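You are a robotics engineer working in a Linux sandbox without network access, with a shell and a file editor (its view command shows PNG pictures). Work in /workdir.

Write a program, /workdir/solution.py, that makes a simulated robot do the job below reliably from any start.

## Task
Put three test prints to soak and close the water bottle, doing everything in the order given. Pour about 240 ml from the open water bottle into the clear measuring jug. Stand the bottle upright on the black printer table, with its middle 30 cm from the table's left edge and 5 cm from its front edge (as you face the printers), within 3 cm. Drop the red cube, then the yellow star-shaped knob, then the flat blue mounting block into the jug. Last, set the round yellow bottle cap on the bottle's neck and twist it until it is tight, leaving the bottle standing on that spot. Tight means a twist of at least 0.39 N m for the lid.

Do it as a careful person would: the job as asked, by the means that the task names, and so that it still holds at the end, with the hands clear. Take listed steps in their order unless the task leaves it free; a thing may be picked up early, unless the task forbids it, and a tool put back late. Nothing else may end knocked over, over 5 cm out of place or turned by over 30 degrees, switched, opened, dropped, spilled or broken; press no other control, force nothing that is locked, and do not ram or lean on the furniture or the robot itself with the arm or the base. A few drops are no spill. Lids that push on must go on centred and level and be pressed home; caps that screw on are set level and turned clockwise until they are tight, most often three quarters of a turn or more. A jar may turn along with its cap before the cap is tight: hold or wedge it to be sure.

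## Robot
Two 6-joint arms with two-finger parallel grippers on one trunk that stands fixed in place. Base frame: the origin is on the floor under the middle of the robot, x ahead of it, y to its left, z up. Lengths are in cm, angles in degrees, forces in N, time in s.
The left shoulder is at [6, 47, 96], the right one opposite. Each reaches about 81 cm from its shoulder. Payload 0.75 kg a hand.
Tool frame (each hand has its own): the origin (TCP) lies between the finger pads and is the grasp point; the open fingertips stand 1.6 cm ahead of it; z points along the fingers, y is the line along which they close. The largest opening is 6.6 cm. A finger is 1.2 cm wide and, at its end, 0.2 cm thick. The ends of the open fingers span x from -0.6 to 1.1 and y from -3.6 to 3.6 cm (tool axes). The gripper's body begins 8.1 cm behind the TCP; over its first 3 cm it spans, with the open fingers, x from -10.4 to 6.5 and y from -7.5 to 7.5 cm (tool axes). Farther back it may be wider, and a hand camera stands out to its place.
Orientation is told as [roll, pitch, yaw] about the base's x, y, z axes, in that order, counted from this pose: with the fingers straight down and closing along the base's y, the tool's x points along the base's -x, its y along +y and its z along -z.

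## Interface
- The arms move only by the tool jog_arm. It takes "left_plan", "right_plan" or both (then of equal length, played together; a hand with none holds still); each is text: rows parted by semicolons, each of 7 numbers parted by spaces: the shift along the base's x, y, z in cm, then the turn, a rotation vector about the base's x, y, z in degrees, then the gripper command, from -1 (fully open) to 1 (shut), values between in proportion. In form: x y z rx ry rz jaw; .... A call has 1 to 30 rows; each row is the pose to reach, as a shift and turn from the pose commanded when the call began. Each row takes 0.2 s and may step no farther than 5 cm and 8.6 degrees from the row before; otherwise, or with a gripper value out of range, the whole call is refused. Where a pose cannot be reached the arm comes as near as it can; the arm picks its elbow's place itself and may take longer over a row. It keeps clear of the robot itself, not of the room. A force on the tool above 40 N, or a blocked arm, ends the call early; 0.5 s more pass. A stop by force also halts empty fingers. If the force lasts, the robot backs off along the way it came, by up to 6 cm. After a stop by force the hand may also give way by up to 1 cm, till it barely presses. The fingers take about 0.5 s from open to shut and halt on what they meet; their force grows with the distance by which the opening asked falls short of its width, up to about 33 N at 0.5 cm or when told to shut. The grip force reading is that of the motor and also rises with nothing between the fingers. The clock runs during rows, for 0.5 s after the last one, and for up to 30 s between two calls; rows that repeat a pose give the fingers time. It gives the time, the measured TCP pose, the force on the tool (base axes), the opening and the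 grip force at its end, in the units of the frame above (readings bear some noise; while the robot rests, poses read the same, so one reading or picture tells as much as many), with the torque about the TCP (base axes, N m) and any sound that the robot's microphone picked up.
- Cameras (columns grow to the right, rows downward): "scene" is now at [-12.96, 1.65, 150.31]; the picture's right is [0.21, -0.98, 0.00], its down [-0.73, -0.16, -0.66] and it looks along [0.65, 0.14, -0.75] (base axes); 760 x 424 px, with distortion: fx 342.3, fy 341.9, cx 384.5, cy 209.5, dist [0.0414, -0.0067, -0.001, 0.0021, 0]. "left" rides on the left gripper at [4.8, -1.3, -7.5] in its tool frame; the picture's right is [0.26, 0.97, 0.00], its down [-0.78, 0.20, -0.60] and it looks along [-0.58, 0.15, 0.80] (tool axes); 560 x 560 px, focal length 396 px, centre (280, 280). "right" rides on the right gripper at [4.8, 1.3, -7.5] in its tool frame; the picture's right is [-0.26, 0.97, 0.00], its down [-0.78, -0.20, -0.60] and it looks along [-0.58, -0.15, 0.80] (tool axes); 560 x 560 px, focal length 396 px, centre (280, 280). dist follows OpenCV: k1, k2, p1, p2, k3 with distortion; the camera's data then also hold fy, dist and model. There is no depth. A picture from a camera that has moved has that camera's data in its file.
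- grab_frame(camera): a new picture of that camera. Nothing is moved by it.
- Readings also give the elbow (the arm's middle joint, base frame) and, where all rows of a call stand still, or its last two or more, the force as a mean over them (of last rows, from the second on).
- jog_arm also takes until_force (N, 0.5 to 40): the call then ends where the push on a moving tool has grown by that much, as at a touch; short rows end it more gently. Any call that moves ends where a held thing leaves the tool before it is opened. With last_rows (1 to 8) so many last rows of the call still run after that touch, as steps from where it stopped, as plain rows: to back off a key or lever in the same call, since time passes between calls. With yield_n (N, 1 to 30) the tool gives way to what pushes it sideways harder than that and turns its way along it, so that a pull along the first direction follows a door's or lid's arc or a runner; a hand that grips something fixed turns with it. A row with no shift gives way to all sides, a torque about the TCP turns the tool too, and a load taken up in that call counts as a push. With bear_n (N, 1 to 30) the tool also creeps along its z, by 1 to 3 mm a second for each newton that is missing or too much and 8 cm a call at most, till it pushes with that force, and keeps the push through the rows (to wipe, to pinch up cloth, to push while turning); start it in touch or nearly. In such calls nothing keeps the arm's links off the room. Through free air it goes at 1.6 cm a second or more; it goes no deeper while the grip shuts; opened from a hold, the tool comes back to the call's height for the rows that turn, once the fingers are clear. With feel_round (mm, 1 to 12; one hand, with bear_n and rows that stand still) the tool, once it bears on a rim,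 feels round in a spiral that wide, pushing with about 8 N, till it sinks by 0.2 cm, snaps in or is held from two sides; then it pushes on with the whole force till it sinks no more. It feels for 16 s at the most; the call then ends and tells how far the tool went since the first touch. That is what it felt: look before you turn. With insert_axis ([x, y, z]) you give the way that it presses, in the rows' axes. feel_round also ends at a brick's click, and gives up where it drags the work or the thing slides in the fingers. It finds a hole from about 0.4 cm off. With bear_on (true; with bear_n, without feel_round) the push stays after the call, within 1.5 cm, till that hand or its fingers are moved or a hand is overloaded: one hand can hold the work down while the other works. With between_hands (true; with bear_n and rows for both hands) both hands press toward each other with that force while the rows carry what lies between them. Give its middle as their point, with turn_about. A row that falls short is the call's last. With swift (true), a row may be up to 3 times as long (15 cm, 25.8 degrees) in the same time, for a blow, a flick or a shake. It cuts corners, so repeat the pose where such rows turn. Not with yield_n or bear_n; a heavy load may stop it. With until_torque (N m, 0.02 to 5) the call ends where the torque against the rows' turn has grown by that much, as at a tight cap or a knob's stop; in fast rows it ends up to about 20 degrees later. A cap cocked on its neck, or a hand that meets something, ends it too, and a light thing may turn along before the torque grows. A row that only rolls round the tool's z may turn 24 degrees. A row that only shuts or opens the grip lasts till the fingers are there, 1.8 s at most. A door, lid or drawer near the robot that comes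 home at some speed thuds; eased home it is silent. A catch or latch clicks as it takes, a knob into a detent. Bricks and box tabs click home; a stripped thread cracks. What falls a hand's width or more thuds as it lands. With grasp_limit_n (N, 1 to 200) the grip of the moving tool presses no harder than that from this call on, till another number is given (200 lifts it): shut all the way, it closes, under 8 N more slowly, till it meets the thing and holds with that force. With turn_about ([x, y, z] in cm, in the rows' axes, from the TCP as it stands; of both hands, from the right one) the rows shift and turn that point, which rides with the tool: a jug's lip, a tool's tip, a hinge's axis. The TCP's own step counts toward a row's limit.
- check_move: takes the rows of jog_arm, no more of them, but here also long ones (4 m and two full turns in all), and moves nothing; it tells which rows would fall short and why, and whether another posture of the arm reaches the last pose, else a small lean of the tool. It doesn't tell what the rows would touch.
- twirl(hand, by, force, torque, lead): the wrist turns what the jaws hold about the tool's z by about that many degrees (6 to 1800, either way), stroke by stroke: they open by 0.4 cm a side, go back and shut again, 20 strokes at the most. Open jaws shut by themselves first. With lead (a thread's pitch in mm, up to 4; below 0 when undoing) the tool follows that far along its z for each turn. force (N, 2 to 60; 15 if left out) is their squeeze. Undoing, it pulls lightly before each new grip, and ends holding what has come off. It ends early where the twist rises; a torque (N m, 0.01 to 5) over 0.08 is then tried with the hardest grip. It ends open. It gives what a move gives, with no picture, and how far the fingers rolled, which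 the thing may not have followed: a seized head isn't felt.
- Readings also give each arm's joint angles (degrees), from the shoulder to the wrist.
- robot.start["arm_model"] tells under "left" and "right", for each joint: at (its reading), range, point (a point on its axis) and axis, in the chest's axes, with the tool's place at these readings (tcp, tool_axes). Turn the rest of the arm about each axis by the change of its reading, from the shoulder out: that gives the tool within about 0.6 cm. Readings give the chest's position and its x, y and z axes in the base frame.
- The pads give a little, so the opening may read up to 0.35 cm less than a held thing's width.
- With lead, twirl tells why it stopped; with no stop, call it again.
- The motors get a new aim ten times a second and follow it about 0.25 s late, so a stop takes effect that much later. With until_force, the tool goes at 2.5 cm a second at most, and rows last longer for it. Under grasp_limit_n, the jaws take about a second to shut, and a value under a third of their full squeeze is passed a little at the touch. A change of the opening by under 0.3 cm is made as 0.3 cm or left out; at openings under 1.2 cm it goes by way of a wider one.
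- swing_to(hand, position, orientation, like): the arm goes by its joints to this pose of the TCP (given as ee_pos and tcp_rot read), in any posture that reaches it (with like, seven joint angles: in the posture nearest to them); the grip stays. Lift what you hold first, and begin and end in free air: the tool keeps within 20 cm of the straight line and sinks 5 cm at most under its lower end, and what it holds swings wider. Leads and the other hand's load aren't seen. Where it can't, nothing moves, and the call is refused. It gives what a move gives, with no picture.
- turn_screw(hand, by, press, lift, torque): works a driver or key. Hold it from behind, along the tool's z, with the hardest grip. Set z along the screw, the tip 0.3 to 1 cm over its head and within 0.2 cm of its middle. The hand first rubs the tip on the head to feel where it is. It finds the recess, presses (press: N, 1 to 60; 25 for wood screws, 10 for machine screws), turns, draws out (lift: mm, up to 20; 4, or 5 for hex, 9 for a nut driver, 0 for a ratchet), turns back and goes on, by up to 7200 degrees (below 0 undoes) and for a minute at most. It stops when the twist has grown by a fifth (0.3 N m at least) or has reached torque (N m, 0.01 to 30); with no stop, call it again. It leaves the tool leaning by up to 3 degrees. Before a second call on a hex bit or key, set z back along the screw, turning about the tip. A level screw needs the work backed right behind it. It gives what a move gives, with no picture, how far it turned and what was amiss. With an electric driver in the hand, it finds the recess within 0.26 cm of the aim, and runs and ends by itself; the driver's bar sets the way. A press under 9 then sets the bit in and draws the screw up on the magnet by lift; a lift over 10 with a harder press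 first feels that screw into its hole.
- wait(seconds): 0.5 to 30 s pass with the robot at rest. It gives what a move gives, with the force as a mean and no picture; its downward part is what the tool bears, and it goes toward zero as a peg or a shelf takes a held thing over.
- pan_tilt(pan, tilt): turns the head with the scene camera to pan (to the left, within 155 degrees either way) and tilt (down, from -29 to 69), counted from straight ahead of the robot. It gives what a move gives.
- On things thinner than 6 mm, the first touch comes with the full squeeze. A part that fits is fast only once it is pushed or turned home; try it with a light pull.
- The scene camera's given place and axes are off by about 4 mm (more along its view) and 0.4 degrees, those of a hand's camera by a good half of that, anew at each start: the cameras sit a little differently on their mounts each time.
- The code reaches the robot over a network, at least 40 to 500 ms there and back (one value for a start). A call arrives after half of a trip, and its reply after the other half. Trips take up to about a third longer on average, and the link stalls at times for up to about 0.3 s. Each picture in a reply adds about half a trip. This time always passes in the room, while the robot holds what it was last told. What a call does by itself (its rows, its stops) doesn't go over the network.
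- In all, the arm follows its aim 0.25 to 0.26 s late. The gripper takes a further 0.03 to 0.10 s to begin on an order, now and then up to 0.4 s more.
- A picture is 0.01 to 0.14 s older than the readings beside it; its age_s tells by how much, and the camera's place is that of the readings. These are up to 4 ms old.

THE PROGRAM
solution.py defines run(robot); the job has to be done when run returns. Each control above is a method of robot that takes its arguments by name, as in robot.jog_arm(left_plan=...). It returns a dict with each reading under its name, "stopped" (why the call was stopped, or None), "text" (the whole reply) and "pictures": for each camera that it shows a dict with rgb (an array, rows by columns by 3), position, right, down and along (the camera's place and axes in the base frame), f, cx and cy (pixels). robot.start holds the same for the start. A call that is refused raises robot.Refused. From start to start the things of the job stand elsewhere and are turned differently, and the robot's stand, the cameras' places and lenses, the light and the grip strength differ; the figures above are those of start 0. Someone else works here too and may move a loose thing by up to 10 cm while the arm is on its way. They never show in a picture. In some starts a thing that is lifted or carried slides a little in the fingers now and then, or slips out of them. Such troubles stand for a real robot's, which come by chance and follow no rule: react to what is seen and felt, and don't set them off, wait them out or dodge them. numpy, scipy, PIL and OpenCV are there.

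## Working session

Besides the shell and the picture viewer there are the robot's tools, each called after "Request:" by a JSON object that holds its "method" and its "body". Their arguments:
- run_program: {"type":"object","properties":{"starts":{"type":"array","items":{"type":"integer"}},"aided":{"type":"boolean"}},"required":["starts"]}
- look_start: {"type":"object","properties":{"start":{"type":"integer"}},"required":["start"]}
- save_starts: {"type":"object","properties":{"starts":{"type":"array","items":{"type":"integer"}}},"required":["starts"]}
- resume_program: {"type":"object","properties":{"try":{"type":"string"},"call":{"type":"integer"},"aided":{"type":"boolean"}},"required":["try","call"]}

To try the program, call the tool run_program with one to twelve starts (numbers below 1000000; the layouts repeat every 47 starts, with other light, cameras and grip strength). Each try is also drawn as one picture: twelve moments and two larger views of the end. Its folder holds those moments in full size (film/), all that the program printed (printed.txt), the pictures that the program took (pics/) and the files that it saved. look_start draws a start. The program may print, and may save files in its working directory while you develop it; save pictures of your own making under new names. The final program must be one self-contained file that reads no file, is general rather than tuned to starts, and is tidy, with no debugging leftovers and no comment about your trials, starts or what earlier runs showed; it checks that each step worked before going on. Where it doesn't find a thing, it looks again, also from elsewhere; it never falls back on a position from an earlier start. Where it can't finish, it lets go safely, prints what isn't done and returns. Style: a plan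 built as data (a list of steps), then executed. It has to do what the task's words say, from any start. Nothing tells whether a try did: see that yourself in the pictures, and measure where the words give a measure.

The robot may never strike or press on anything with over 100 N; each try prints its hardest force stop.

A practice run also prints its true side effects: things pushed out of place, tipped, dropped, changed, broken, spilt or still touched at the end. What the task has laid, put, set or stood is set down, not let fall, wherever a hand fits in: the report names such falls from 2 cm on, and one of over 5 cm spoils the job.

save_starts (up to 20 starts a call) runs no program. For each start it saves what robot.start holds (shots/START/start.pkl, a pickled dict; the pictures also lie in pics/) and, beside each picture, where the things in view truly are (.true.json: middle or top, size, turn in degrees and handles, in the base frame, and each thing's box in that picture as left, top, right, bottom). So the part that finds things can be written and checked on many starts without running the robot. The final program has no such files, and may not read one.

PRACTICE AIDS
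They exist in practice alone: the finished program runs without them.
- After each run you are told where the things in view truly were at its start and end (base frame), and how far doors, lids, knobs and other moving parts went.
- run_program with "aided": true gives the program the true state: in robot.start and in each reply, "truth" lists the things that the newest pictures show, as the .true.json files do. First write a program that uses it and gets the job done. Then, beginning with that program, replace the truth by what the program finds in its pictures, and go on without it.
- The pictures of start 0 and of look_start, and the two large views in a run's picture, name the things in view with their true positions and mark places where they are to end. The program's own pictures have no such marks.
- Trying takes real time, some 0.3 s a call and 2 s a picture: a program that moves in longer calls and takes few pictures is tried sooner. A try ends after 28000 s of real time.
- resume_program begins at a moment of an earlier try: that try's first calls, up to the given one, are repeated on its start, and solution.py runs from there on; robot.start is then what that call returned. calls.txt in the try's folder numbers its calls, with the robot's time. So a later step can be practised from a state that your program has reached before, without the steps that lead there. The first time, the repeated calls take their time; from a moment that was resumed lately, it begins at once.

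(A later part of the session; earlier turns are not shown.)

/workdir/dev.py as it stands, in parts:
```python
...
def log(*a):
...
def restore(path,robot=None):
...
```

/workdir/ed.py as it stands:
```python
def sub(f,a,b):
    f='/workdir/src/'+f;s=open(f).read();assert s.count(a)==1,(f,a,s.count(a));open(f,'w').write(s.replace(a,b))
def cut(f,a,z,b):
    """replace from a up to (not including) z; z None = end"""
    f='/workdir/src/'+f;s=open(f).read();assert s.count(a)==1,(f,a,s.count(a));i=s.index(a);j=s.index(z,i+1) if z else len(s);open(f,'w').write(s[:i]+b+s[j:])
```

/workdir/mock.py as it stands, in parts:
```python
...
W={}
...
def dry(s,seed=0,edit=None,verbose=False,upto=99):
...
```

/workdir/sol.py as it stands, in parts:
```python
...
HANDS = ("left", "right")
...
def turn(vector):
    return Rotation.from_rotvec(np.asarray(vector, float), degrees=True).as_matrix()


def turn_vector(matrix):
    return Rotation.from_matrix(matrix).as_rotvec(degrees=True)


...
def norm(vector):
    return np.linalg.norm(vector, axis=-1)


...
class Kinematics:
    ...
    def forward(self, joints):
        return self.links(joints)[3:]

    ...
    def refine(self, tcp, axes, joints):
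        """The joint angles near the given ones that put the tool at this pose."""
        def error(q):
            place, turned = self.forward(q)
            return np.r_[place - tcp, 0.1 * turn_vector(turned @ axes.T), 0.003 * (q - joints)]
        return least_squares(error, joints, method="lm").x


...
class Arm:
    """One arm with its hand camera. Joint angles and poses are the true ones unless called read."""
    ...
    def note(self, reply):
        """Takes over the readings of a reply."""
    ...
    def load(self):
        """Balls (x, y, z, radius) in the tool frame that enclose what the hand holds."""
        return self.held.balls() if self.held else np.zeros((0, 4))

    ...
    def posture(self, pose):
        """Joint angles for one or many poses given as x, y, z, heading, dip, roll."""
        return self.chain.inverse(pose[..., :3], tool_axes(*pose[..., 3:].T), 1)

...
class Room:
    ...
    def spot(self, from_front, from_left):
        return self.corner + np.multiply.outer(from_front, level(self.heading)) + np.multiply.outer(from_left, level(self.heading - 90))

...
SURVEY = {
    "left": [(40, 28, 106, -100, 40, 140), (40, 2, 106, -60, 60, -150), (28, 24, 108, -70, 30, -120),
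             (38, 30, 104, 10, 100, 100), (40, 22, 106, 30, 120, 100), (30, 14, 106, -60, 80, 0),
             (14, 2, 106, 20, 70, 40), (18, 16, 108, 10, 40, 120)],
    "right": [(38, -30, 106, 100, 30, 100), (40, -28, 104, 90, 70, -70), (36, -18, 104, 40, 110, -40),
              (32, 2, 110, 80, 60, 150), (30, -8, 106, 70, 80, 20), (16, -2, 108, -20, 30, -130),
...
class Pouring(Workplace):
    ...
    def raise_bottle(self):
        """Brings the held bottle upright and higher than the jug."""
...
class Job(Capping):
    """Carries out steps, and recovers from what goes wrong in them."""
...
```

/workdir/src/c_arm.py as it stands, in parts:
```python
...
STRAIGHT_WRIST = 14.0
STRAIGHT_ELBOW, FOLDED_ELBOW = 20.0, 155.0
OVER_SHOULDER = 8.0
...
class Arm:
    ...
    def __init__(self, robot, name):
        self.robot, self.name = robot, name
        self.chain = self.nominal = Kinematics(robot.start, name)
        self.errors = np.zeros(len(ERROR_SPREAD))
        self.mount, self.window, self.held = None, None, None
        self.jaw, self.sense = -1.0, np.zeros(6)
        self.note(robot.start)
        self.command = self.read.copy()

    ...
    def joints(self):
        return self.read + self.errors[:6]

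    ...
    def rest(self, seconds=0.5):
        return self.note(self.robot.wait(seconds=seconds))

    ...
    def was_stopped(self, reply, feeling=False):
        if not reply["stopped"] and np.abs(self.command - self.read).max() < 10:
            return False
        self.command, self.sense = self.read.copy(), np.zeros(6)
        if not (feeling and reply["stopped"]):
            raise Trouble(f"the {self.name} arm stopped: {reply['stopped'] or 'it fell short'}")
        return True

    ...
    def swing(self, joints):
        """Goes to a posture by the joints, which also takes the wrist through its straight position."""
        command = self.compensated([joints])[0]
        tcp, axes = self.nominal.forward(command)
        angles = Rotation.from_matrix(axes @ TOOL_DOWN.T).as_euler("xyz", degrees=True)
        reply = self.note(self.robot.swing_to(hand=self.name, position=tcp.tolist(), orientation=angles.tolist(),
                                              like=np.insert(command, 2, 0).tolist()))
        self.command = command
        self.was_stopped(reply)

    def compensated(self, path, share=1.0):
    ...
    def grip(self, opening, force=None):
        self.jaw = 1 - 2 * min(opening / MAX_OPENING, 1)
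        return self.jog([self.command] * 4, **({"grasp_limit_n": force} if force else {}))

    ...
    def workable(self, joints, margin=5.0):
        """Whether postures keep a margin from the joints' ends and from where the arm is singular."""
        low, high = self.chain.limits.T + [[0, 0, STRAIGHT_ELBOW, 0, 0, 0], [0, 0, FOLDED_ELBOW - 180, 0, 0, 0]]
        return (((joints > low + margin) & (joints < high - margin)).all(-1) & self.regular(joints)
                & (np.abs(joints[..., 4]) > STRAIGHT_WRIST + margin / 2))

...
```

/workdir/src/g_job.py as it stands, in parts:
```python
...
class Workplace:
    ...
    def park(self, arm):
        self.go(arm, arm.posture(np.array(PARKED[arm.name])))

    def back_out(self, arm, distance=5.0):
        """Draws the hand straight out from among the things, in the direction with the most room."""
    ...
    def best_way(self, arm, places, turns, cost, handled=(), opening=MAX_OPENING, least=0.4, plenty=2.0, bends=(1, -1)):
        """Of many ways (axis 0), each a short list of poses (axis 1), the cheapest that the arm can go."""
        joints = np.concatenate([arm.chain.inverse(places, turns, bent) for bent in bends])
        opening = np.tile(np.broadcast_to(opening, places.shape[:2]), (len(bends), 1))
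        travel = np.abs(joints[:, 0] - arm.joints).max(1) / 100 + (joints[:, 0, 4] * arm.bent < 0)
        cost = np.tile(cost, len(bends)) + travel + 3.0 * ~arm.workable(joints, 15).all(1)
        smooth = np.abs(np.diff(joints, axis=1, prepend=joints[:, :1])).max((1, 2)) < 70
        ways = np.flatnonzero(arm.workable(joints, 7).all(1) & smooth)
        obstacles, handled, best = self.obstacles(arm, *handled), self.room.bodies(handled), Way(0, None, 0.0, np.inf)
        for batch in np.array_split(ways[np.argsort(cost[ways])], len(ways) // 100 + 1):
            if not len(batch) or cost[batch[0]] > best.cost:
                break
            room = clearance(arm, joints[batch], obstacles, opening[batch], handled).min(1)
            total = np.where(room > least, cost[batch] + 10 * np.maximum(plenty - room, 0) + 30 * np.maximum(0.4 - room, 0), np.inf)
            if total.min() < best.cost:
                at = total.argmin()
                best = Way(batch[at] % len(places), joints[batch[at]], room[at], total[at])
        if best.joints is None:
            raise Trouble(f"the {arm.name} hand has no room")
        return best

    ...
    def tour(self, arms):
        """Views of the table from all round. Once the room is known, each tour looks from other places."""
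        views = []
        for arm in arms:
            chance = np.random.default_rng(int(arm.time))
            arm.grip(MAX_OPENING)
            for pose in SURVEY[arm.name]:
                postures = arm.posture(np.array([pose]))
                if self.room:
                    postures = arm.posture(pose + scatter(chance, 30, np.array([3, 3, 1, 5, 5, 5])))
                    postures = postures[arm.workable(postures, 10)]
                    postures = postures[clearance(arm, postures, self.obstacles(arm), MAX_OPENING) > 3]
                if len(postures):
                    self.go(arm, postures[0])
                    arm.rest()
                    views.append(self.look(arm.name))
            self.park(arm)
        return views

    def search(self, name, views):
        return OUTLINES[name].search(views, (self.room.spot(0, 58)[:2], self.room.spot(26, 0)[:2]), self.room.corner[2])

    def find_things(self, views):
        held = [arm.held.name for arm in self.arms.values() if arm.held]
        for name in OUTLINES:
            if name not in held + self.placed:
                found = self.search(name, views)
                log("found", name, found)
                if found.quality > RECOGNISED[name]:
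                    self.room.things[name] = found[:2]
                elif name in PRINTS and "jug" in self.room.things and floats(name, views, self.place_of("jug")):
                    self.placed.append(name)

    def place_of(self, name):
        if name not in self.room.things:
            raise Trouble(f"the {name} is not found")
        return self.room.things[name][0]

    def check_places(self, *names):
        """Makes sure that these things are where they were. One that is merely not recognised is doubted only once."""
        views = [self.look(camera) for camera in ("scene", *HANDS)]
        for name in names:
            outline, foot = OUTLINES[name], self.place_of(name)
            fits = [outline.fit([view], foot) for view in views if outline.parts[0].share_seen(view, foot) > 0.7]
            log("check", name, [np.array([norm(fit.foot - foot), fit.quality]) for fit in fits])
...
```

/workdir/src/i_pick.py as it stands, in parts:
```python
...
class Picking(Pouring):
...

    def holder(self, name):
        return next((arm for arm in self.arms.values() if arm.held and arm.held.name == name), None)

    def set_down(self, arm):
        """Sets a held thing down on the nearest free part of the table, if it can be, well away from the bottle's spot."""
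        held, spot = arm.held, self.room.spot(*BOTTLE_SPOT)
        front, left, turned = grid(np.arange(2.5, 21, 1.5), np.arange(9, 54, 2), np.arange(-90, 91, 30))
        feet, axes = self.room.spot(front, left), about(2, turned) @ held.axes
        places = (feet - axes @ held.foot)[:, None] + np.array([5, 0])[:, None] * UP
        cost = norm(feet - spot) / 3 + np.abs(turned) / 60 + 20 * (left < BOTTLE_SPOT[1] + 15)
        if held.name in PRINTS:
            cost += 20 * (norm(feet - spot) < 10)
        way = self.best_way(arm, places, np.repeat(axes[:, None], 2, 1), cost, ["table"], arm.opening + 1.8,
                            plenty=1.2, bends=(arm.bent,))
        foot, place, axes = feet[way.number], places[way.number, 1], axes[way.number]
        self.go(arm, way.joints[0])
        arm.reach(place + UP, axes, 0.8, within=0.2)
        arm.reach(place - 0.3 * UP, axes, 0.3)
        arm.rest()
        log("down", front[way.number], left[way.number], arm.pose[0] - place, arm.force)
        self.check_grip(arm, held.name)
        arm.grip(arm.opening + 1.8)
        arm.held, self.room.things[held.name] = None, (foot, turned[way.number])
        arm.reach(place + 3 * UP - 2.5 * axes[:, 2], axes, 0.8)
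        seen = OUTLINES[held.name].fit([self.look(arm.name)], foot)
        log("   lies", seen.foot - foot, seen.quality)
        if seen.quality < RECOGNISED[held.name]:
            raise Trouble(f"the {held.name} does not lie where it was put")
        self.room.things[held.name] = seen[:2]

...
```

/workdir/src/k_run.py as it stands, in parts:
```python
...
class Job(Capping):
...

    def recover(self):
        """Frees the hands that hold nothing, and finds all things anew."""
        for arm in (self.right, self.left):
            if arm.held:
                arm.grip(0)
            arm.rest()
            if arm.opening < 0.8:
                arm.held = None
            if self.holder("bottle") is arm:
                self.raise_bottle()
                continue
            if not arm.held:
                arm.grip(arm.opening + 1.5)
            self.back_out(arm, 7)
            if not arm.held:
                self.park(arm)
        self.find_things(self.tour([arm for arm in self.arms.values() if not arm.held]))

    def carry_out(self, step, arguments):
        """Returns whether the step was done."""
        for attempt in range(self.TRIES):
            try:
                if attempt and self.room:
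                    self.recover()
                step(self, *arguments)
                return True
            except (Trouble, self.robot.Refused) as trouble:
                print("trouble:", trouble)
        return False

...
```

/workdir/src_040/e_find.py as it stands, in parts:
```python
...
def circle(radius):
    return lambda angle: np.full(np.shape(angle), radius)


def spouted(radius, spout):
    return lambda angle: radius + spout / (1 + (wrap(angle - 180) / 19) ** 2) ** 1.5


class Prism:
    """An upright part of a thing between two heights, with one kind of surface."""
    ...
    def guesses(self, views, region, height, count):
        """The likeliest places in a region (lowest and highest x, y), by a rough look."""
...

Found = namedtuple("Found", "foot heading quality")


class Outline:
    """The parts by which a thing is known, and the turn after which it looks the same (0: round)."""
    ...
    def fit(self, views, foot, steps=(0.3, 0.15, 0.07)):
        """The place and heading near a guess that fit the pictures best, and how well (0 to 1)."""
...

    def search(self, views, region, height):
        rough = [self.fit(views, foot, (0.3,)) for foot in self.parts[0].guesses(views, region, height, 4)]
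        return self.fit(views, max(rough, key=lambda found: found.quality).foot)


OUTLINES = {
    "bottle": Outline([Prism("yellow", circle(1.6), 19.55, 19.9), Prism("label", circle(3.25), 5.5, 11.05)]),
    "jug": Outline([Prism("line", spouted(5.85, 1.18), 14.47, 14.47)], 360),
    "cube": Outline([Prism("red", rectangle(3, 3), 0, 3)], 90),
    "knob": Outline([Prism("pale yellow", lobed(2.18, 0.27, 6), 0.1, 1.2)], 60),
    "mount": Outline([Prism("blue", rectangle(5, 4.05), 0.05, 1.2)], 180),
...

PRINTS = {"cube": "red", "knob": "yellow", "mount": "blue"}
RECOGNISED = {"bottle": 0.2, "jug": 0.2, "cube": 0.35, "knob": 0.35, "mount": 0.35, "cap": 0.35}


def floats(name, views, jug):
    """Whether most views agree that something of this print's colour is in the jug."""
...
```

```bash
cd /workdir; python3 - <<'E'
from dev import *
L=pickle.load(open('runs/041_start34/log.pkl','rb'))
for i in list(range(183,292)):
    n,k,r=L[i]
    if n in('jog_arm','swing_to') and 'left_plan' not in k and k.get('hand','right')=='right':print(i,n,r['right_joint angles'],r['right_ee_pos'],r.get('stopped') or '')
print(L[183][2]['text'][:1500])
E
```

```text
183 jog_arm [59.1, 30.7, 0.0, 94.9, 19.8, 26.2, -52.7] [31.51, 1.4, 84.19] stopped in row 8 (right hand): the held thing left the tool; the commanded pose is now the measured one
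184 jog_arm [59.0, 30.7, 0.0, 94.9, 20.0, 26.2, -53.0] [31.49, 1.4, 84.19] 
186 jog_arm [59.0, 30.7, 0.0, 94.9, 19.4, 26.2, -52.7] [31.56, 1.3, 84.13] 
187 jog_arm [59.0, 25.2, 0.0, 90.4, 14.1, 36.9, -46.5] [31.56, 1.32, 90.26] 
188 jog_arm [41.1, -39.1, 0.0, 110.6, -0.8, 97.5, 9.9] [19.73, -35.41, 112.95] 
219 jog_arm [40.9, -39.7, 0.0, 111.1, -0.8, 97.8, 10.0] [19.49, -35.7, 112.86] 
220 jog_arm [-0.8, -3.1, 0.0, 111.5, 57.7, 86.9, -18.2] [36.67, -30.57, 106.37] 
223 jog_arm [25.9, 7.0, 0.0, 87.9, 12.5, 84.2, -135.3] [39.89, -25.71, 102.97] 
226 jog_arm [45.7, 22.8, 0.0, 64.8, 2.2, 114.3, -37.7] [33.17, -18.1, 104.09] 
229 jog_arm [59.2, 38.6, 0.0, 31.5, 9.1, 84.0, 137.9] [34.18, 6.29, 108.15] 
231 jog_arm [59.2, 38.8, 0.0, 31.2, 9.1, 84.0, 138.1] [34.2, 6.38, 108.2] 
232 jog_arm [39.0, -37.9, 0.0, 110.4, 0.4, 99.7, 9.4] [19.59, -35.82, 112.52] 
263 jog_arm [39.0, -38.5, 0.0, 111.0, 0.3, 99.9, 9.3] [19.36, -36.09, 112.44] 
264 jog_arm [0.0, 4.5, 0.0, 105.8, 58.2, 91.8, -12.2] [38.18, -30.02, 105.37] 
267 jog_arm [20.2, 0.6, 0.0, 94.7, 18.1, 77.5, -145.2] [40.27, -27.97, 104.31] 
270 jog_arm [39.8, 22.8, 0.0, 62.0, 0.7, 118.1, -51.6] [35.97, -21.72, 105.7] 
273 jog_arm [60.5, 16.7, 0.0, 65.6, 9.7, 69.0, 127.5] [29.69, 1.2, 109.75] 
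274 jog_arm [61.3, 16.6, 0.0, 65.6, 9.8, 67.2, 134.6] [29.27, 1.97, 110.12] 
277 jog_arm [60.8, 10.0, 0.0, 80.3, 3.4, 82.2, 19.0] [26.3, -8.27, 104.55] 
280 jog_arm [96.1, 32.8, 0.0, 55.8, -55.3, 112.6, -28.2] [16.43, -1.82, 108.07] 
283 jog_arm [97.0, -27.0, 0.0, 130.9, -48.6, 77.5, -21.6] [17.85, -23.47, 104.69] 
286 jog_arm [68.8, -26.9, 0.0, 128.2, -35.4, 87.8, -21.7] [23.57, -33.72, 103.48] 
289 jog_arm [37.9, -39.2, 0.0, 112.6, 0.2, 96.7, 9.4] [20.05, -35.95, 111.92] 
290 jog_arm [37.8, -39.3, 0.0, 112.1, 0.3, 96.8, 9.4] [20.06, -35.99, 112.21] 
291 jog_arm [46.1, 45.5, 0.0, 50.0, 15.7, 75.4, 112.4] [42.97, -1.14, 90.87] 
time_s: 313.7
left_ee_pos: [19.72, 35.72, 112.95]
left_tcp_rot: [-0.1, -10.5, -36.1]
left_contact_force: [2.3, -1.5, 4.9]
left_wrist_torque: [0.16, 0.2, -0.04]
left_width: 6.59
left_finger_force: 0.0
left_joint angles: [40.2, -39.1, 0.0, 110.5, -0.7, 98.2, 3.9]
left_elbow: [-4.91, 56.21, 123.0]
right_ee_pos: [31.51, 1.4, 84.19]
right_tcp_rot: [-11.5, -28.8, 99.1]
right_contact_force: [-0.7, 1.7, 0.2]
right_wrist_torque: [0.04, -0.12, 0.02]
right_width: 0.0
right_finger_force: 23.2
right_joint angles: [59.1, 30.7, 0.0, 94.9, 19.8, 26.2, -52.7]
right_elbow: [16.52, -29.5, 118.81]
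right joints allow a turn about the tool's z of: [220.0, -120.0]
chest position: [-0.01, -0.0, 96.01]
chest axes: [[1.0, 0.0, 0.0], [0.0, 1.0, 0.0], [0.0, 0.0, 1.0]]
head pan, tilt: [0.0, 50.0]
stopped in row 8 (right hand): the held thing left the tool; the commanded pose is now the measured one
```

```bash
cd /workdir; cat > e40.py <<'E'
from dev import *
import sys
run,hand=sys.argv[1],sys.argv[2]
L=pickle.load(open(f'runs/{run}/log.pkl','rb'))
class R:start=L[0][2]
arm=Arm(R,hand);q=arm.read.copy()
for i,(n,k,r) in enumerate(L):
    if n=='jog_arm' and hand+'_plan' in k:
        t0,a0=arm.nominal.forward(q)
        rows=np.array([[float(x) for x in row.split()] for row in k[hand+'_plan'].split(';')])
        for row in rows:q=arm.nominal.refine(t0+row[:3],turn(row[3:6])@a0,q)
    elif n=='swing_to' and k['hand']==hand:q=np.delete(np.array(k['like']),2)
    else:continue
    arm.note(r)
    if np.abs(q-arm.read).max()>float(sys.argv[3]):print(run,i,n,q,q-arm.read,r['stopped'] or '',[l for l in r['text'].split('\n') if ':' not in l[:25]][:2])
    if r['stopped']:q=arm.read.copy()
E
python3 e40.py 041_start34 right 6;python3 e40.py 041_start34 left 6; grep -c "fell short" runs/04*/o.txt | grep -v ":0"; for r in 041_start3 041_start12 041_start20; do python3 e40.py $r right 7;python3 e40.py $r left 7; done | cut -c1-250; grep "passed its limit" runs/040_start56/o.txt
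```

```text
041_start34 229 jog_arm [ 59.51  32.98  42.84   9.06  75.51 137.49] [ 0.34 -5.61 11.27  0.07 -8.52 -0.55]  ["right joints allow a turn about the tool's z of: [30.0, -310.0]"]
041_start34 231 jog_arm [ 59.51  32.98  42.84   9.06  75.51 137.49] [ 0.33 -5.75 11.55  0.02 -8.45 -0.62]  ["right joints allow a turn about the tool's z of: [30.0, -310.0]"]
041_start34 436 jog_arm [61.96 48.21 45.98  1.99 64.39  2.01] [ -0.66  -0.69  12.51   2.1  -13.02  -1.04] stopped in row 5 (right hand): the force on the tool passed its limit at 40 N (the readings are from after the stop); the commanded pose is now the measured one ["right joints allow a turn about the tool's z of: [170.0, -170.0]", 'stopped in row 5 (right hand): the force on the tool passed its limit at 40 N (the readings are from after the stop); the commanded pose is now the measured one']
041_start34 565 jog_arm [ 60.75  34.81  38.85  10.97  78.87 129.33] [ -0.64  -7.47  17.02   2.36 -11.67  -2.49]  ["right joints allow a turn about the tool's z of: [40.0, -300.0]"]
041_start34 567 jog_arm [ 60.75  34.81  38.85  10.97  78.87 129.33] [ -0.64  -7.69  17.51   2.29 -11.86  -2.55]  ["right joints allow a turn about the tool's z of: [40.0, -300.0]"]
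041_start34 604 jog_arm [  21.85   -6.08  105.9    17.73   68.59 -145.7 ] [ 0.79 -2.56  3.75 -0.87 -6.09 -0.57]  ["right joints allow a turn about the tool's z of: [320.0, -30.0]"]
041_start34 610 jog_arm [ 54.7   23.59  57.51  14.14  68.37 127.7 ] [-0.55 -2.91  8.02  2.62 -7.52 -2.52]  ["right joints allow a turn about the tool's z of: [40.0, -300.0]"]
041_start34 619 jog_arm [ 88.33 -36.1  139.78 -50.55  63.21 -32.89] [ 1.9   0.62  3.83 -3.87 -0.99  6.72]  ["right joints allow a turn about the tool's z of: [210.0, -130.0]"]
041_start34 674 jog_arm [  49.6   -10.37  106.71    2.8    43.3  -120.96] [ 1.25 -2.31  4.89 -2.78 -6.12  2.26]  ["right joints allow a turn about the tool's z of: [300.0, -50.0]"]
041_start34 675 jog_arm [  51.35   -8.33  117.94   -3.78   37.94 -155.53] [ 0.44 -0.06  5.01 -1.73 -7.44  1.4 ]  ["right joints allow a turn about the tool's z of: [330.0, -10.0]"]
041_start34 679 jog_arm [  49.94   -1.01  112.19    0.73   38.49 -159.3 ] [ 0.03  0.45  3.49 -0.7  -6.49  0.5 ]  ["right joints allow a turn about the tool's z of: [330.0, -10.0]"]
041_start34 680 jog_arm [  49.89    1.25  110.78    0.62   37.28 -159.49] [ 0.02  0.58  3.18 -0.84 -6.81  0.45]  ["right joints allow a turn about the tool's z of: [330.0, -10.0]"]
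041_start34 682 jog_arm [  49.88    3.23  107.7     0.74   39.19 -159.82] [ 0.02  0.56  3.16 -0.5  -6.03  0.05]  ["right joints allow a turn about the tool's z of: [330.0, -10.0]"]
041_start34 683 jog_arm [  49.69   21.01   79.03    2.09   78.09 -161.92] [-0.02 -1.    4.83 -0.29 -6.17 -0.2 ]  ["right joints allow a turn about the tool's z of: [330.0, -10.0]"]
041_start34 684 jog_arm [  50.22   18.1    81.94    0.34   76.41 -159.52] [-0.11 -2.58  5.55 -1.09 -6.32  0.22]  ["right joints allow a turn about the tool's z of: [330.0, -10.0]"]
041_start34 685 jog_arm [  50.22   18.1    81.94    0.34   76.41 -159.52] [-0.15 -2.6   5.59 -1.   -6.37  0.17]  ["right joints allow a turn about the tool's z of: [330.0, -10.0]"]
041_start34 687 jog_arm [  50.22   18.1    81.94    0.34   76.41 -159.52] [-0.17 -2.55  5.52 -0.96 -6.26  0.15]  ["right joints allow a turn about the tool's z of: [330.0, -10.0]"]
041_start34 688 jog_arm [  49.55   16.72   79.27    0.39   80.38 -160.46] [-0.47 -3.99  5.14 -0.84 -6.14 -0.3 ]  ["right joints allow a turn about the tool's z of: [330.0, -10.0]"]
041_start34 689 jog_arm [  49.54   16.     78.5     0.39   81.   -159.78] [-0.15 -4.08  5.38 -0.59 -6.72 -0.03]  ["right joints allow a turn about the tool's z of: [330.0, -10.0]"]
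041_start34 692 jog_arm [  51.48   18.74   82.47    1.26   75.76 -160.25] [ 0.36 -1.16  5.28 -0.26 -6.61 -0.27]  ["right joints allow a turn about the tool's z of: [330.0, -10.0]"]
041_start34 694 jog_arm [  51.78   19.42   81.75    0.78   76.65 -159.99] [ 0.3  -0.99  4.54 -0.51 -6.32 -0.01]  ["right joints allow a turn about the tool's z of: [330.0, -10.0]"]
041_start34 695 jog_arm [  51.72   19.64   81.34    0.76   76.72 -159.89] [ 0.26 -1.23  4.98 -0.57 -6.74  0.1 ]  ["right joints allow a turn about the tool's z of: [330.0, -10.0]"]
041_start34 696 jog_arm [  51.72   19.64   81.34    0.76   76.72 -159.89] [ 0.24 -1.22  4.98 -0.63 -6.63  0.1 ]  ["right joints allow a turn about the tool's z of: [330.0, -10.0]"]
041_start34 697 jog_arm [  51.72   19.82   82.5     0.75   75.43 -159.85] [ 0.23 -0.62  5.44 -0.48 -6.62  0.12]  ["right joints allow a turn about the tool's z of: [330.0, -10.0]"]
041_start34 699 jog_arm [ 51.    19.55  82.96   2.46  74.85 167.13] [ 0.21 -1.04  5.38 -1.26 -6.61 70.09] stopped in row 19 (right hand): the torque grew by the amount asked; the commanded pose is now the measured one ["right joints allow a turn about the tool's z of: [80.0, -270.0]", 'stopped in row 19 (right hand): the torque grew by the amount asked; the commanded pose is now the measured one']
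runs/041_start12/o.txt:1
runs/041_start34/o.txt:2
041_start12 151 jog_arm [ 59.8   29.01  45.58   8.24  83.06 123.04] [ 0.14 -5.46 11.09  1.11 -8.21 -0.63]  ["right joints allow a turn about the tool's z of: [50.0, -290.0]"]
041_start12 153 jog_arm [ 59.8   29.01  45.58   8.24  83.06 123.04] [ 0.12 -5.49 11.2   1.06 -8.16 -0.6 ]  ["right joints allow a turn about the tool's z of: [50.0, -290.0]"]
041_start12 656 jog_arm [56.47 25.83 65.53 -3.51 84.5   7.4 ] [  0.01  -1.96  -0.28   0.17   0.01 161.78] stopped in row 3 (right hand): the torque grew by the amount asked; the commanded pose is now the measured one ["right joints allow a turn about
041_start12 798 jog_arm [ 57.21  29.95  63.5   -3.71  85.54 171.49] [ 0.37 -0.77  2.29 -1.39 -2.53 73.97] stopped in row 18 (right hand): the torque grew by the amount asked; the commanded pose is now the measured one ["right joints allow a turn abou
041_start20 385 jog_arm [ 49.55  33.41  52.64   4.1   90.78 165.31] [ 0.09 -1.77 -0.44  0.18 -0.37 56.47] stopped in row 21 (right hand): the torque grew by the amount asked; the commanded pose is now the measured one ["right joints allow a turn abou
STOP 262 jog_arm stopped in row 12 (right hand): the force on the tool passed its limit at 40 N (the readings are from after the stop); t
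trouble: the right arm stopped: stopped in row 12 (right hand): the force on the tool passed its limit at 40 N (the readings are from after the stop); the commanded pose is now the measured one
```

```bash
cd /workdir; cat > e41.py <<'E'
from dev import *
import sys
for run in sys.argv[2:]:
  hand=sys.argv[1]
  L=pickle.load(open(f'runs/{run}/log.pkl','rb'))
  class R:start=L[0][2]
  arm=Arm(R,hand);q=arm.read.copy()
  print(run)
  for i,(n,k,r) in enumerate(L):
    if n=='jog_arm' and hand+'_plan' in k:
        t0,a0=arm.nominal.forward(q)
        rows=np.array([[float(x) for x in row.split()] for row in k[hand+'_plan'].split(';')])
        for row in rows:q=arm.nominal.refine(t0+row[:3],turn(row[3:6])@a0,q)
    elif n=='swing_to' and k['hand']==hand:q=np.delete(np.array(k['like']),2)
    else:continue
    arm.note(r);t,a=arm.nominal.forward(q);t2,a2=arm.nominal.forward(arm.read)
    if r['stopped'] or n=='swing_to' or (norm(t2-[20,-36 if hand=='right' else 36,112])<4 and (n!='jog_arm' or len(rows)>4)):print(' ',i,n[:3],t-t2,turn_vector(a@a2.T),q-arm.read,(r['stopped'] or '')[20:60])
    if r['stopped']:q=arm.read.copy()
E
python3 e41.py right 041_start34 041_start20 040_start56
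```

```text
041_start34
  2 jog [ 0.07 -0.01 -0.65] [-0.54 -0.89 -0.14] [ 1.2  -0.53  1.63 -1.22 -1.42  1.02] 
  57 jog [-0.13  0.12  0.04] [ 0.16 -1.06 -0.85] [ 1.71 -0.6   0.34 -1.03 -0.55  2.33] 
  86 jog [-0.28  0.02 -0.42] [-0.66 -0.49 -0.19] [ 1.99 -0.6   1.14 -1.24 -0.47  1.84] 
  91 swi [-0.05  0.06  0.14] [ 0.18 -0.46  0.15] [ 0.11 -0.06  0.08 -0.17 -0.46 -0.06] 
  168 swi [ 0.04 -0.21  2.07] [ 1.82 -1.4   0.03] [-0.32 -1.74 -1.11 -0.39  0.64  0.22] 
  169 jog [ 0.01 -0.24  0.67] [ 0.61 -1.22 -0.26] [-0.34 -0.73 -0.82 -0.27  0.22 -0.17] 
  183 jog [0.31 0.13 3.07] [ 2.2  -1.34 -0.36] [-0.17 -3.54  0.31 -0.67  0.55  0.85] ght hand): the held thing left the tool;
  188 jog [-0.56 -0.57 -0.97] [ 0.91  0.97 -0.35] [-2.12 -1.91  2.84  1.65 -0.78 -1.28] 
  232 jog [-0.39 -0.6  -0.95] [0.83 0.86 0.38] [-2.59 -1.65  2.73  1.59 -0.86 -2.56] 
  289 jog [-0.47 -0.33 -0.45] [ 1.55 -0.01 -0.24] [-1.59 -1.95  1.98  1.46 -0.96 -0.96] 
  298 jog [-0.53 -0.21 -0.98] [0.9  0.44 0.4 ] [-0.86 -1.74  2.89  1.19 -1.34 -0.89] 
  354 jog [-0.48 -0.45 -0.41] [ 1.44  0.01 -0.32] [-1.8  -2.    1.91  1.42 -0.76 -1.12] 
  382 jog [-0.37 -0.57 -1.11] [ 0.84  0.9  -0.02] [-2.85 -1.65  2.92  1.78 -1.05 -2.4 ] 
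  436 jog [ 0.24  0.32 -5.69] [1.88 0.96 0.16] [ -0.66  -0.69  12.51   2.1  -13.02  -1.04] ght hand): the force on the tool passed 
  464 jog [ 0.22 -0.19  0.31] [ 1.97 -0.47 -0.33] [-0.42 -2.79  5.01  0.53 -4.18 -0.05] ght hand): the force on the tool passed 
  501 jog [-0.18 -0.65 -1.94] [-0.74  0.93 -0.51] [-1.5  -1.44  4.48  0.22 -1.87 -0.9 ] 
  523 jog [-0.3  -0.37 -1.8 ] [-0.78  1.14 -0.08] [-0.56 -0.97  3.86  0.24 -1.53 -0.36] 
  568 jog [-0.14 -0.34 -1.88] [-0.92  1.2   0.04] [-0.72 -0.57  3.89  0.11 -1.8  -0.75] 
  625 jog [-0.12 -0.25 -1.28] [ 0.15  0.62 -0.51] [-1.05 -0.86  2.92  0.58 -1.66 -0.39] 
  646 jog [-0.32 -0.29 -1.87] [-1.05  1.42  0.03] [-0.21 -0.63  3.78  0.08 -1.39 -0.22] 
  699 jog [ 0.16 -0.25 -1.95] [ -0.88   1.66 -69.86] [ 0.21 -1.04  5.38 -1.26 -6.61 70.09] ight hand): the torque grew by the amoun
  704 jog [-0.51 -0.38 -0.74] [-0.21 -1.08 -2.48] [ 1.83 -2.07  2.58 -1.58 -1.27  3.86] 
041_start20
  2 jog [ 0.03  0.13 -0.63] [-0.67 -0.85 -0.06] [ 1.85 -0.35  1.49 -1.4  -1.34  1.54] 
  57 jog [0.05 0.05 0.02] [ 0.01 -0.94 -0.69] [ 1.04 -0.33  0.23 -0.92 -0.55  1.52] 
  82 jog [-0.31  0.08 -0.61] [-0.83 -0.2  -0.53] [ 2.43 -0.52  1.4  -1.46 -0.65  2.54] 
  87 swi [0.14 0.26 1.03] [ 1.12 -1.02 -0.17] [ 0.14 -0.19 -0.85 -0.31 -0.61  0.15] 
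  155 swi [-0.1  -0.37  1.99] [ 1.6  -1.46 -0.12] [-0.15 -1.85 -0.71 -1.16  0.31  1.01] 
  156 jog [-0.26 -0.23  0.75] [ 0.57 -1.27 -0.34] [ 0.46 -1.07 -0.83 -0.47  0.53  0.68] 
  223 jog [-0.07 -0.04  0.86] [ 1.1  -0.91 -0.66] [-0.22 -0.56 -1.26  0.23  0.41  0.54] 
  271 jog [-0.12 -0.12  0.66] [ 1.06 -1.06 -0.65] [-0.16 -0.9  -0.71  0.09  0.1   0.53] 
  306 jog [-0.24 -0.02  0.2 ] [ 0.06 -0.27 -0.09] [ 0.84 -0.4  -0.19 -0.32  0.3   0.85] 
  329 jog [-0.15 -0.3   0.  ] [-0.05 -0.51 -0.16] [-0.1  -0.79  0.39 -0.36  0.03 -0.05] 
  385 jog [0.01 0.22 1.87] [  0.11   2.56 -56.23] [ 0.09 -1.77 -0.44  0.18 -0.37 56.47] ight hand): the torque grew by the amoun
  390 jog [-0.16 -0.15 -1.18] [-0.42 -1.31 -2.5 ] [ 2.17 -1.7   3.25 -2.01 -2.59  3.97] 
040_start56
  2 jog [ 0.08  0.16 -0.79] [-0.89 -0.86 -0.1 ] [ 2.09 -0.26  1.75 -1.63 -1.57  1.74] 
  57 jog [-0.13  0.1  -0.32] [ 0.08 -0.9  -0.43] [ 1.47 -0.73  1.12 -0.87 -1.04  1.74] 
  82 jog [-0.06  0.04 -0.74] [-0.66 -0.25 -0.08] [ 1.25 -0.34  1.67 -0.91 -0.99  1.15] 
  87 swi [-0.14  0.11  1.16] [ 1.36 -0.88  0.2 ] [ 0.17 -0.12 -1.02 -0.87 -0.41  0.81] 
  160 swi [-0.06 -0.26  2.12] [ 2.34 -1.27  0.19] [-0.26 -1.71 -0.85  1.45  0.19 -1.6 ] 
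  161 jog [ 0.1  -0.13  0.74] [ 0.88 -1.03 -0.45] [-0.54 -0.45 -1.09 -0.01  0.18 -0.1 ] 
  188 jog [-0.26 -0.42  0.15] [ 0.02 -0.34 -0.31] [-0.19 -0.93  0.17 -0.24  0.5   0.01] 
  197 jog [-0.27 -0.13 -0.04] [ 0.2  -0.67  0.31] [ 0.69 -0.98  0.63 -0.37 -0.27  0.29] 
  250 jog [-0.24  0.14  0.75] [ 1.27 -0.82 -0.49] [ 0.66 -0.64 -1.02  0.17  0.3   1.21] 
  262 jog [-15.12  17.96  12.34] [ 2.36 -0.13 22.02] [ 18.51   6.78 -37.05  22.76  20.25 -30.37] ight hand): the force on the tool passed
  304 jog [-0.63 -0.01 -1.03] [-1.19  0.59  0.44] [ 2.39 -0.75  2.28 -0.92 -0.19  1.7 ] 
  328 jog [-0.5  -0.39 -1.41] [-0.85  0.5  -0.07] [ 0.68 -1.34  3.25 -0.49 -0.9   0.72] 
  386 jog [-0.32 -0.26 -0.61] [-0.29 -0.22 -0.09] [ 0.62 -1.06  1.75 -0.47 -0.61  0.65] 
  444 jog [-0.17  0.26  0.15] [  6.58   1.71 -70.03] [-0.21 -0.97  1.23  1.29 -2.   69.9 ] ight hand): the torque grew by the amoun
  451 jog [-0.41 -0.3  -1.06] [-0.67 -0.8  -1.45] [ 1.95 -1.62  2.98 -1.64 -1.38  3.02] 
```

```bash
cd /workdir; cat mock.py; cat finalize.py; cat ed.py; cat build.sh
```

```text
"""Kinematic dry run of the plan with perfect perception."""
import sol,pickle,json,sys,time,traceback,copy
from sol import *
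np.set_printoptions(precision=1,suppress=True,linewidth=220)
NAMES={'bottle':'water bottle','jug':'measuring jug','cube':'printed cube','knob':'printed knob','mount':'printed mount','cap':'lid'}
class Robot:
    class Refused(Exception):pass
    def __init__(s,start):s.start=start
    def pan_tilt(s,**k):pass
W={}
def jog(self,commands,**o):
    commands=np.array(commands)
    if not np.isfinite(commands).all():raise RuntimeError('nan command')
    W['calls']+=1+len(commands)//30;self.time+=.2*len(commands)+.7
    W['paths'].append((self.name,commands+self.errors[:6]))
    self.command=commands[-1].copy();self.read=commands[-1].copy()
    if 'until_torque' in o:
        W['tw']=W.get('tw',0)+1
        return W['tw']%2==0
    return False
def swing(self,j):self.command=j-self.errors[:6];self.read=self.command.copy();W['swings']+=1
def grip(self,opening,force=None):
    W['calls']+=1
    if opening==0:
        tcp=self.pose[0];J=W['job']
        self.opening=6.2 if abs(tcp[2]-76-GRIP_HEIGHT)<2 else 3.0
    else:self.opening=opening
Arm.jog=jog;Arm.swing=swing;Arm.grip=grip
Arm.rest=lambda s,seconds=.5:None
Arm.compensated=lambda s,path,share=1.:np.array(path)-s.errors[:6]
import types
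Arm.look=Arm.look_at_fingers=lambda s:types.SimpleNamespace(place=s.mount[0])
Workplace.look=lambda s,c:None
Workplace.check_places=lambda s,*a,**k:None
Workplace.find_things=lambda s,v:None
Capping.find_bottle_by=lambda s,*a:True
HeldBottle.update=lambda s,v:True
Outline.fit=lambda s,views,foot,steps=None:Found(foot,0.,1.)
sol.floats=lambda *a:True
def water(e,v,f):
    a=W['job'].right
    W['w']=max(W.get('w',0),W['fill']-np.interp(a.held.tilt(a.pose[1]),TILTS,KEPT));return W['w']
sol.water_in_jug=water
Workplace.look=lambda s,c:1
Capping.measure_cap=lambda s,*a,**k:None
Capping.tighten_cap=lambda s:True
def truth(s):
    T={}
    for c in['scene','left','right']:
        for t in json.load(open(f'/workdir/shots/{s}/pics/000_{c}.true.json'))['things']:T.setdefault(t['name'],t)
    room=Room(np.array(T['printer table']['top'])-[10,-17,0],0.)
    for n,m in NAMES.items():
        c=np.array(T[m]['centre'],float);c[2]=76
        if n=='jug':c-=1.45*level(T[m]['yaw'])
        room.things[n]=c,T[m]['yaw']
    return room
def dry(s,seed=0,edit=None,verbose=False,upto=99):
    rng=np.random.default_rng(s*100+seed)
    start=pickle.load(open(f'/workdir/shots/{s%47}/start.pkl','rb'))
    J=Job(Robot(start));W.clear();W.update(job=J,calls=0,swings=0,paths=[],fill=rng.uniform(340,460));out=[]
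    sol.print=lambda *a:out.append('!'+' '.join(map(str,a)))
    def log(*a):
        if a[0] in('pick','bottle','pour','stood','drop','down') or verbose and a[0] not in('view',):
            out.append(' '.join(f'{x:.1f}' if isinstance(x,(float,np.floating)) else ' '.join(str(x).split()) for x in a[:{'pick':4,'bottle':4,'pour':4,'stood':4,'drop':6,'down':3}.get(a[0],9)]))
    sol.log=log
    for a in J.arms.values():
        a.learn_mount(start);a.correct(rng.normal(size=len(ERROR_SPREAD))*ERROR_SPREAD*.7);J.park(a)
    J.room=truth(s%47)
    if edit:edit(J,rng)
    t=time.process_time();ok=True
    for words,step,args in PLAN[1:upto]:
        if not J.carry_out(step,args):out.append('FAILED '+words);ok=False;break
    return ok,out,time.process_time()-t,J
if __name__=='__main__':
    from multiprocessing import Pool
    Job.TRIES=1
    S=eval(sys.argv[1]);v=len(sys.argv)>2
    def f(s):
        try:ok,out,t,J=dry(s,s//47,verbose=v and sys.argv[2]=='vv')
        except Exception:return f'{s} CRASH '+traceback.format_exc()[-600:]
        return f"{s} {J.room.corner[:2]} {'ok' if ok else 'FAIL'} cpu {t:.0f} calls {W['calls']} sw {W['swings']} "+' | '.join(out if v else [o for o in out if o[0] in '!F'])
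    with Pool(2) as p:
        for r in p.imap(f,S):
            if v or "FAIL" in r or "CRASH" in r:print(r,flush=True)
import re,ast,sys
s=open('/workdir/sol.py').read()
s=s.replace('def log(*words):\n    pass\n\n\n','')
s=''.join(l for l in s.splitlines(True) if not re.match(r'\s*log\(',l))
assert 'log(' not in s.replace('np.log(','')
s=re.sub(r'\n{4,}','\n\n\n',s)
tree=ast.parse(s)
open('/workdir/final.py','w').write(s)
# unused names
import collections
words=collections.Counter(re.findall(r'[A-Za-z_]\w*',s))
print('once:',[w for w,c in words.items() if c==1 and re.search(r'(def |class |import .*|^|self\.)'+w+r'\b( =|\(|$|,)',s,re.M)])
for f in ast.walk(tree):
    if isinstance(f,ast.FunctionDef):
        st={n.id for n in ast.walk(f) if isinstance(n,ast.Name) and isinstance(n.ctx,ast.Store)}|{a.arg for a in f.args.args}
        ld={n.id for n in ast.walk(f) if isinstance(n,ast.Name) and isinstance(n.ctx,ast.Load)}
        if st-ld-{'_','self'}:print('unused in',f.name,st-ld-{'_','self'})
print(len(s.splitlines()),'lines; longest',max(map(len,s.splitlines())),sum(len(l)>120 for l in s.splitlines()),'over 120')
def sub(f,a,b):
    f='/workdir/src/'+f;s=open(f).read();assert s.count(a)==1,(f,a,s.count(a));open(f,'w').write(s.replace(a,b))
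def cut(f,a,z,b):
    """replace from a up to (not including) z; z None = end"""
    f='/workdir/src/'+f;s=open(f).read();assert s.count(a)==1,(f,a,s.count(a));i=s.index(a);j=s.index(z,i+1) if z else len(s);open(f,'w').write(s[:i]+b+s[j:])
cd /workdir; python3 - <<'P'
import glob
open('sol.py','w').write('\n\n'.join(open(f).read() for f in sorted(glob.glob('src/*.py'))))
P
```

```bash
cd /workdir; cp -r src src_041; cat > e42.py <<'E'
# elbow angles along all paths of the dry runs
from mock import *
from multiprocessing import Pool
Job.TRIES=1
def f(s):
    ok,out,t,J=dry(s,s//47)
    r={h:min([p[:,2].min() for n,p in W['paths'] if n==h]) for h in HANDS}
    drops=[o for o in out if o.startswith('drop')]
    return s,ok,round(r['left']),round(r['right']),[d.split()[3] for d in drops],[round(float(o.split('[')[1].split()[0])) for o in out if o.startswith('pick')]
with Pool(2) as p:
    R=p.map(f,eval(sys.argv[1]))
print('fail',[r[0] for r in R if not r[1]]);print('left',sorted(r[2] for r in R));print('right',sorted(r[3] for r in R));print('drop heights',np.unique([float(h) for r in R for h in r[4]],return_counts=True));print('pick cost',sorted(c for r in R for c in r[5])[-25:])
E
OMP_NUM_THREADS=1 python3 e42.py 'range(47)'; python3 - <<'E'
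from dev import *
J=restore('041_start34/state57.pkl')
for h in HANDS:print(h,J.arms[h].posture(np.array(SURVEY[h]))[:,2])
E
```

```text
fail []
left [29, 35, 39, 39, 40, 41, 42, 47, 48, 49, 49, 50, 51, 51, 51, 51, 51, 52, 53, 54, 55, 56, 56, 57, 57, 57, 58, 58, 61, 61, 61, 65, 65, 67, 67, 69, 69, 70, 71, 71, 71, 72, 72, 74, 76, 77, 78]
right [25, 31, 34, 35, 35, 36, 37, 37, 38, 38, 38, 38, 38, 39, 39, 39, 39, 40, 40, 40, 41, 41, 41, 42, 42, 42, 43, 43, 43, 43, 43, 44, 44, 44, 45, 46, 47, 47, 48, 48, 49, 49, 49, 50, 51, 52, 52]
drop heights (array([10. , 11.5, 13. , 14.5, 16. , 17.5]), array([ 6, 34, 56, 42,  1,  2]))
pick cost [12, 12, 12, 12, 12, 12, 12, 12, 12, 12, 12, 12, 12, 12, 12, 12, 12, 13, 13, 14, 15, 16, 17, 26, 48]
left [ 99.1   64.84 135.67  86.24  62.25  86.94  58.97 103.72]
right [107.26  94.88  58.01  57.    73.45  57.08 133.99 123.63]
```

```bash
cd /workdir; python3 - <<'E'
from ed import *
sub('c_arm.py','np.abs(self.command - self.read).max() < 10','np.abs(self.command - self.read).max() < 20')
sub('g_job.py','postures = postures[arm.workable(postures, 10)]','postures = postures[arm.workable(postures, 10) & (postures[:, 2] > EASY_ELBOW)]')
sub('c_arm.py','STRAIGHT_ELBOW, FOLDED_ELBOW = 20.0, 155.0','STRAIGHT_ELBOW, EASY_ELBOW, FOLDED_ELBOW = 20.0, 50.0, 155.0')
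sub('g_job.py','''        cost = np.tile(cost, len(bends)) + travel + 3.0 * ~arm.workable(joints, 15).all(1)
''','''        strain = 3.0 * ~arm.workable(joints, 15).all(1) + np.maximum(EASY_ELBOW - joints[..., 2].min(1), 0) / 5
        cost = np.tile(cost, len(bends)) + travel + strain
''')
# search
cut('e_find.py','    def search(self, views, region, height):','\n\nOUTLINES','''    def candidates(self, views, region, height):
        """Fits at the likeliest places in a region, the best first."""
        rough = [self.fit(views, foot, (0.3,)) for foot in self.parts[0].guesses(views, region, height, 4)]
        return (self.fit(views, found.foot) for found in sorted(rough, key=lambda found: -found.quality))
''')
sub('e_find.py','''PRINTS = {"cube": "red", "knob": "yellow", "mount": "blue"}
''','''PRINTS = {"cube": "red", "knob": "yellow", "mount": "blue"}
LOOK_ALIKE = {"knob": "cap", "cap": "knob"}
''')
cut('g_job.py','    def search(self, name, views):','    def place_of','''    def search(self, name, views):
        """The best fit on the table that is neither in the jug nor more like another thing."""
        region = self.room.spot(0, 58)[:2], self.room.spot(26, 0)[:2]
        for found in OUTLINES[name].candidates(views, region, self.room.corner[2]):
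            in_jug = name != "jug" and "jug" in self.room.things and norm(found.foot - self.place_of("jug")) < 5
            mistaken = name in LOOK_ALIKE and OUTLINES[LOOK_ALIKE[name]].fit(views, found.foot).quality > found.quality
            if not in_jug and not mistaken:
                return found
        return NOT_FOUND

    def find_things(self, views):
        for name in OUTLINES:
            if self.holder(name) or name in self.placed:
                continue
            found = self.search(name, views)
            log("found", name, found)
            if found.quality > RECOGNISED[name]:
                self.room.things[name] = found[:2]
            elif name in PRINTS and "jug" in self.room.things and floats(name, views, self.place_of("jug")):
                self.placed.append(name)

    def holder(self, name):
        return next((arm for arm in self.arms.values() if arm.held and arm.held.name == name), None)

''')
cut('i_pick.py','    def holder(self, name):','    def set_down','')
sub('e_find.py','''Found = namedtuple("Found", "foot heading quality")
''','''Found = namedtuple("Found", "foot heading quality")
NOT_FOUND = Found(np.zeros(3), 0.0, 0.0)
''')
sub('e_find.py','''OUTLINES = {
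    "bottle": Outline([Prism("yellow", circle(1.6), 19.55, 19.9), Prism("label", circle(3.25), 5.5, 11.05)]),
    "jug": Outline([Prism("line", spouted(5.85, 1.18), 14.47, 14.47)], 360),
''','''OUTLINES = {
    "jug": Outline([Prism("line", spouted(5.85, 1.18), 14.47, 14.47)], 360),
    "bottle": Outline([Prism("yellow", circle(1.6), 19.55, 19.9), Prism("label", circle(3.25), 5.5, 11.05)]),
''')
cut('k_run.py','    def recover(self):','    def carry_out','''    def free_hand(self, arm):
        """Takes a hand from among the things. What it still holds, it keeps."""
        if arm.held:
            arm.grip(0)
        arm.rest()
        if arm.opening < 0.8:
            arm.held = None
        if self.holder("bottle") is arm:
            self.raise_bottle()
        elif arm.held:
            self.back_out(arm, 7)
        else:
            arm.grip(arm.opening + 1.5)
            self.back_out(arm, 7)
            self.park(arm)
        arm.renew_command()

    def recover(self):
        """Frees the hands and finds all things anew."""
        for arm in (self.right, self.left):
            self.free_hand(arm)
        self.find_things(self.tour([arm for arm in self.arms.values() if not arm.held]))

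''')
sub('c_arm.py','''        self.command, self.sense = self.read.copy(), np.zeros(6)
        if not (feeling''','''        self.command, self.sense, self.interrupted = self.read.copy(), np.zeros(6), True
        if not (feeling''')
sub('c_arm.py','''        self.jaw, self.sense = -1.0, np.zeros(6)
''','''        self.jaw, self.sense, self.interrupted = -1.0, np.zeros(6), False
''')
sub('c_arm.py','''        self.command = command
        self.was_stopped(reply)
''','''        self.command, self.interrupted = command, False
        self.was_stopped(reply)

    def renew_command(self):
        """After a stop the commanded pose is known only roughly; a swing sets it outright. To be done in free air."""
        if self.interrupted:
            self.swing(self.joints)
''')
E
sh build.sh; grep -n "\.search(" *.py | head; OMP_NUM_THREADS=1 python3 e42.py 'range(47)'
```

```text
e2.py:13:    f,h,q=OUTLINES['jug'].search(views[1:],((24,-45),(60,30)),z)
e3.py:6:    f,h,q=OUTLINES['jug'].search(views[1:],((24,-45),(60,30)),z)
final.py:1143:        return OUTLINES[name].search(views, (self.room.spot(0, 58)[:2], self.room.spot(26, 0)[:2]), self.room.corner[2])
final.py:1149:                found = self.search(name, views)
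final.py:1168:            found = self.search(name, views)
finalize.py:12:print('once:',[w for w,c in words.items() if c==1 and re.search(r'(def |class |import .*|^|self\.)'+w+r'\b( =|\(|$|,)',s,re.M)])
sol.py:1174:            found = self.search(name, views)
sol.py:1198:            found = self.search(name, views)
t13.py:5:        t=time.time();f,h,q=O.search(views[1:],((24,-45),(60,30)),z);c,y=true_pose(tr,n)
t15.py:11:        c,y=true_pose(tr,n);O=OUTLINES[n];f,h,q=O.search(views[1:],((c[0]-4,c[1]-4),(c[0]+4,c[1]+4)),z)
fail []
left [29, 39, 39, 40, 41, 42, 47, 48, 49, 49, 50, 51, 51, 51, 51, 51, 52, 53, 54, 55, 56, 56, 57, 57, 57, 57, 58, 58, 61, 61, 61, 65, 65, 67, 67, 69, 69, 70, 71, 71, 71, 72, 72, 74, 76, 77, 78]
right [29, 31, 31, 33, 34, 36, 36, 38, 41, 42, 42, 43, 43, 43, 44, 44, 44, 45, 45, 46, 47, 47, 48, 49, 49, 49, 49, 49, 49, 49, 50, 50, 50, 50, 50, 50, 51, 51, 51, 52, 52, 52, 52, 55, 55, 56, 58]
drop heights (array([10. , 11.5, 13. , 14.5, 16. ]), array([ 5, 27, 55, 50,  4]))
pick cost [12, 12, 12, 12, 12, 12, 12, 12, 12, 12, 12, 12, 12, 12, 12, 12, 12, 13, 13, 14, 15, 16, 17, 26, 49]
```

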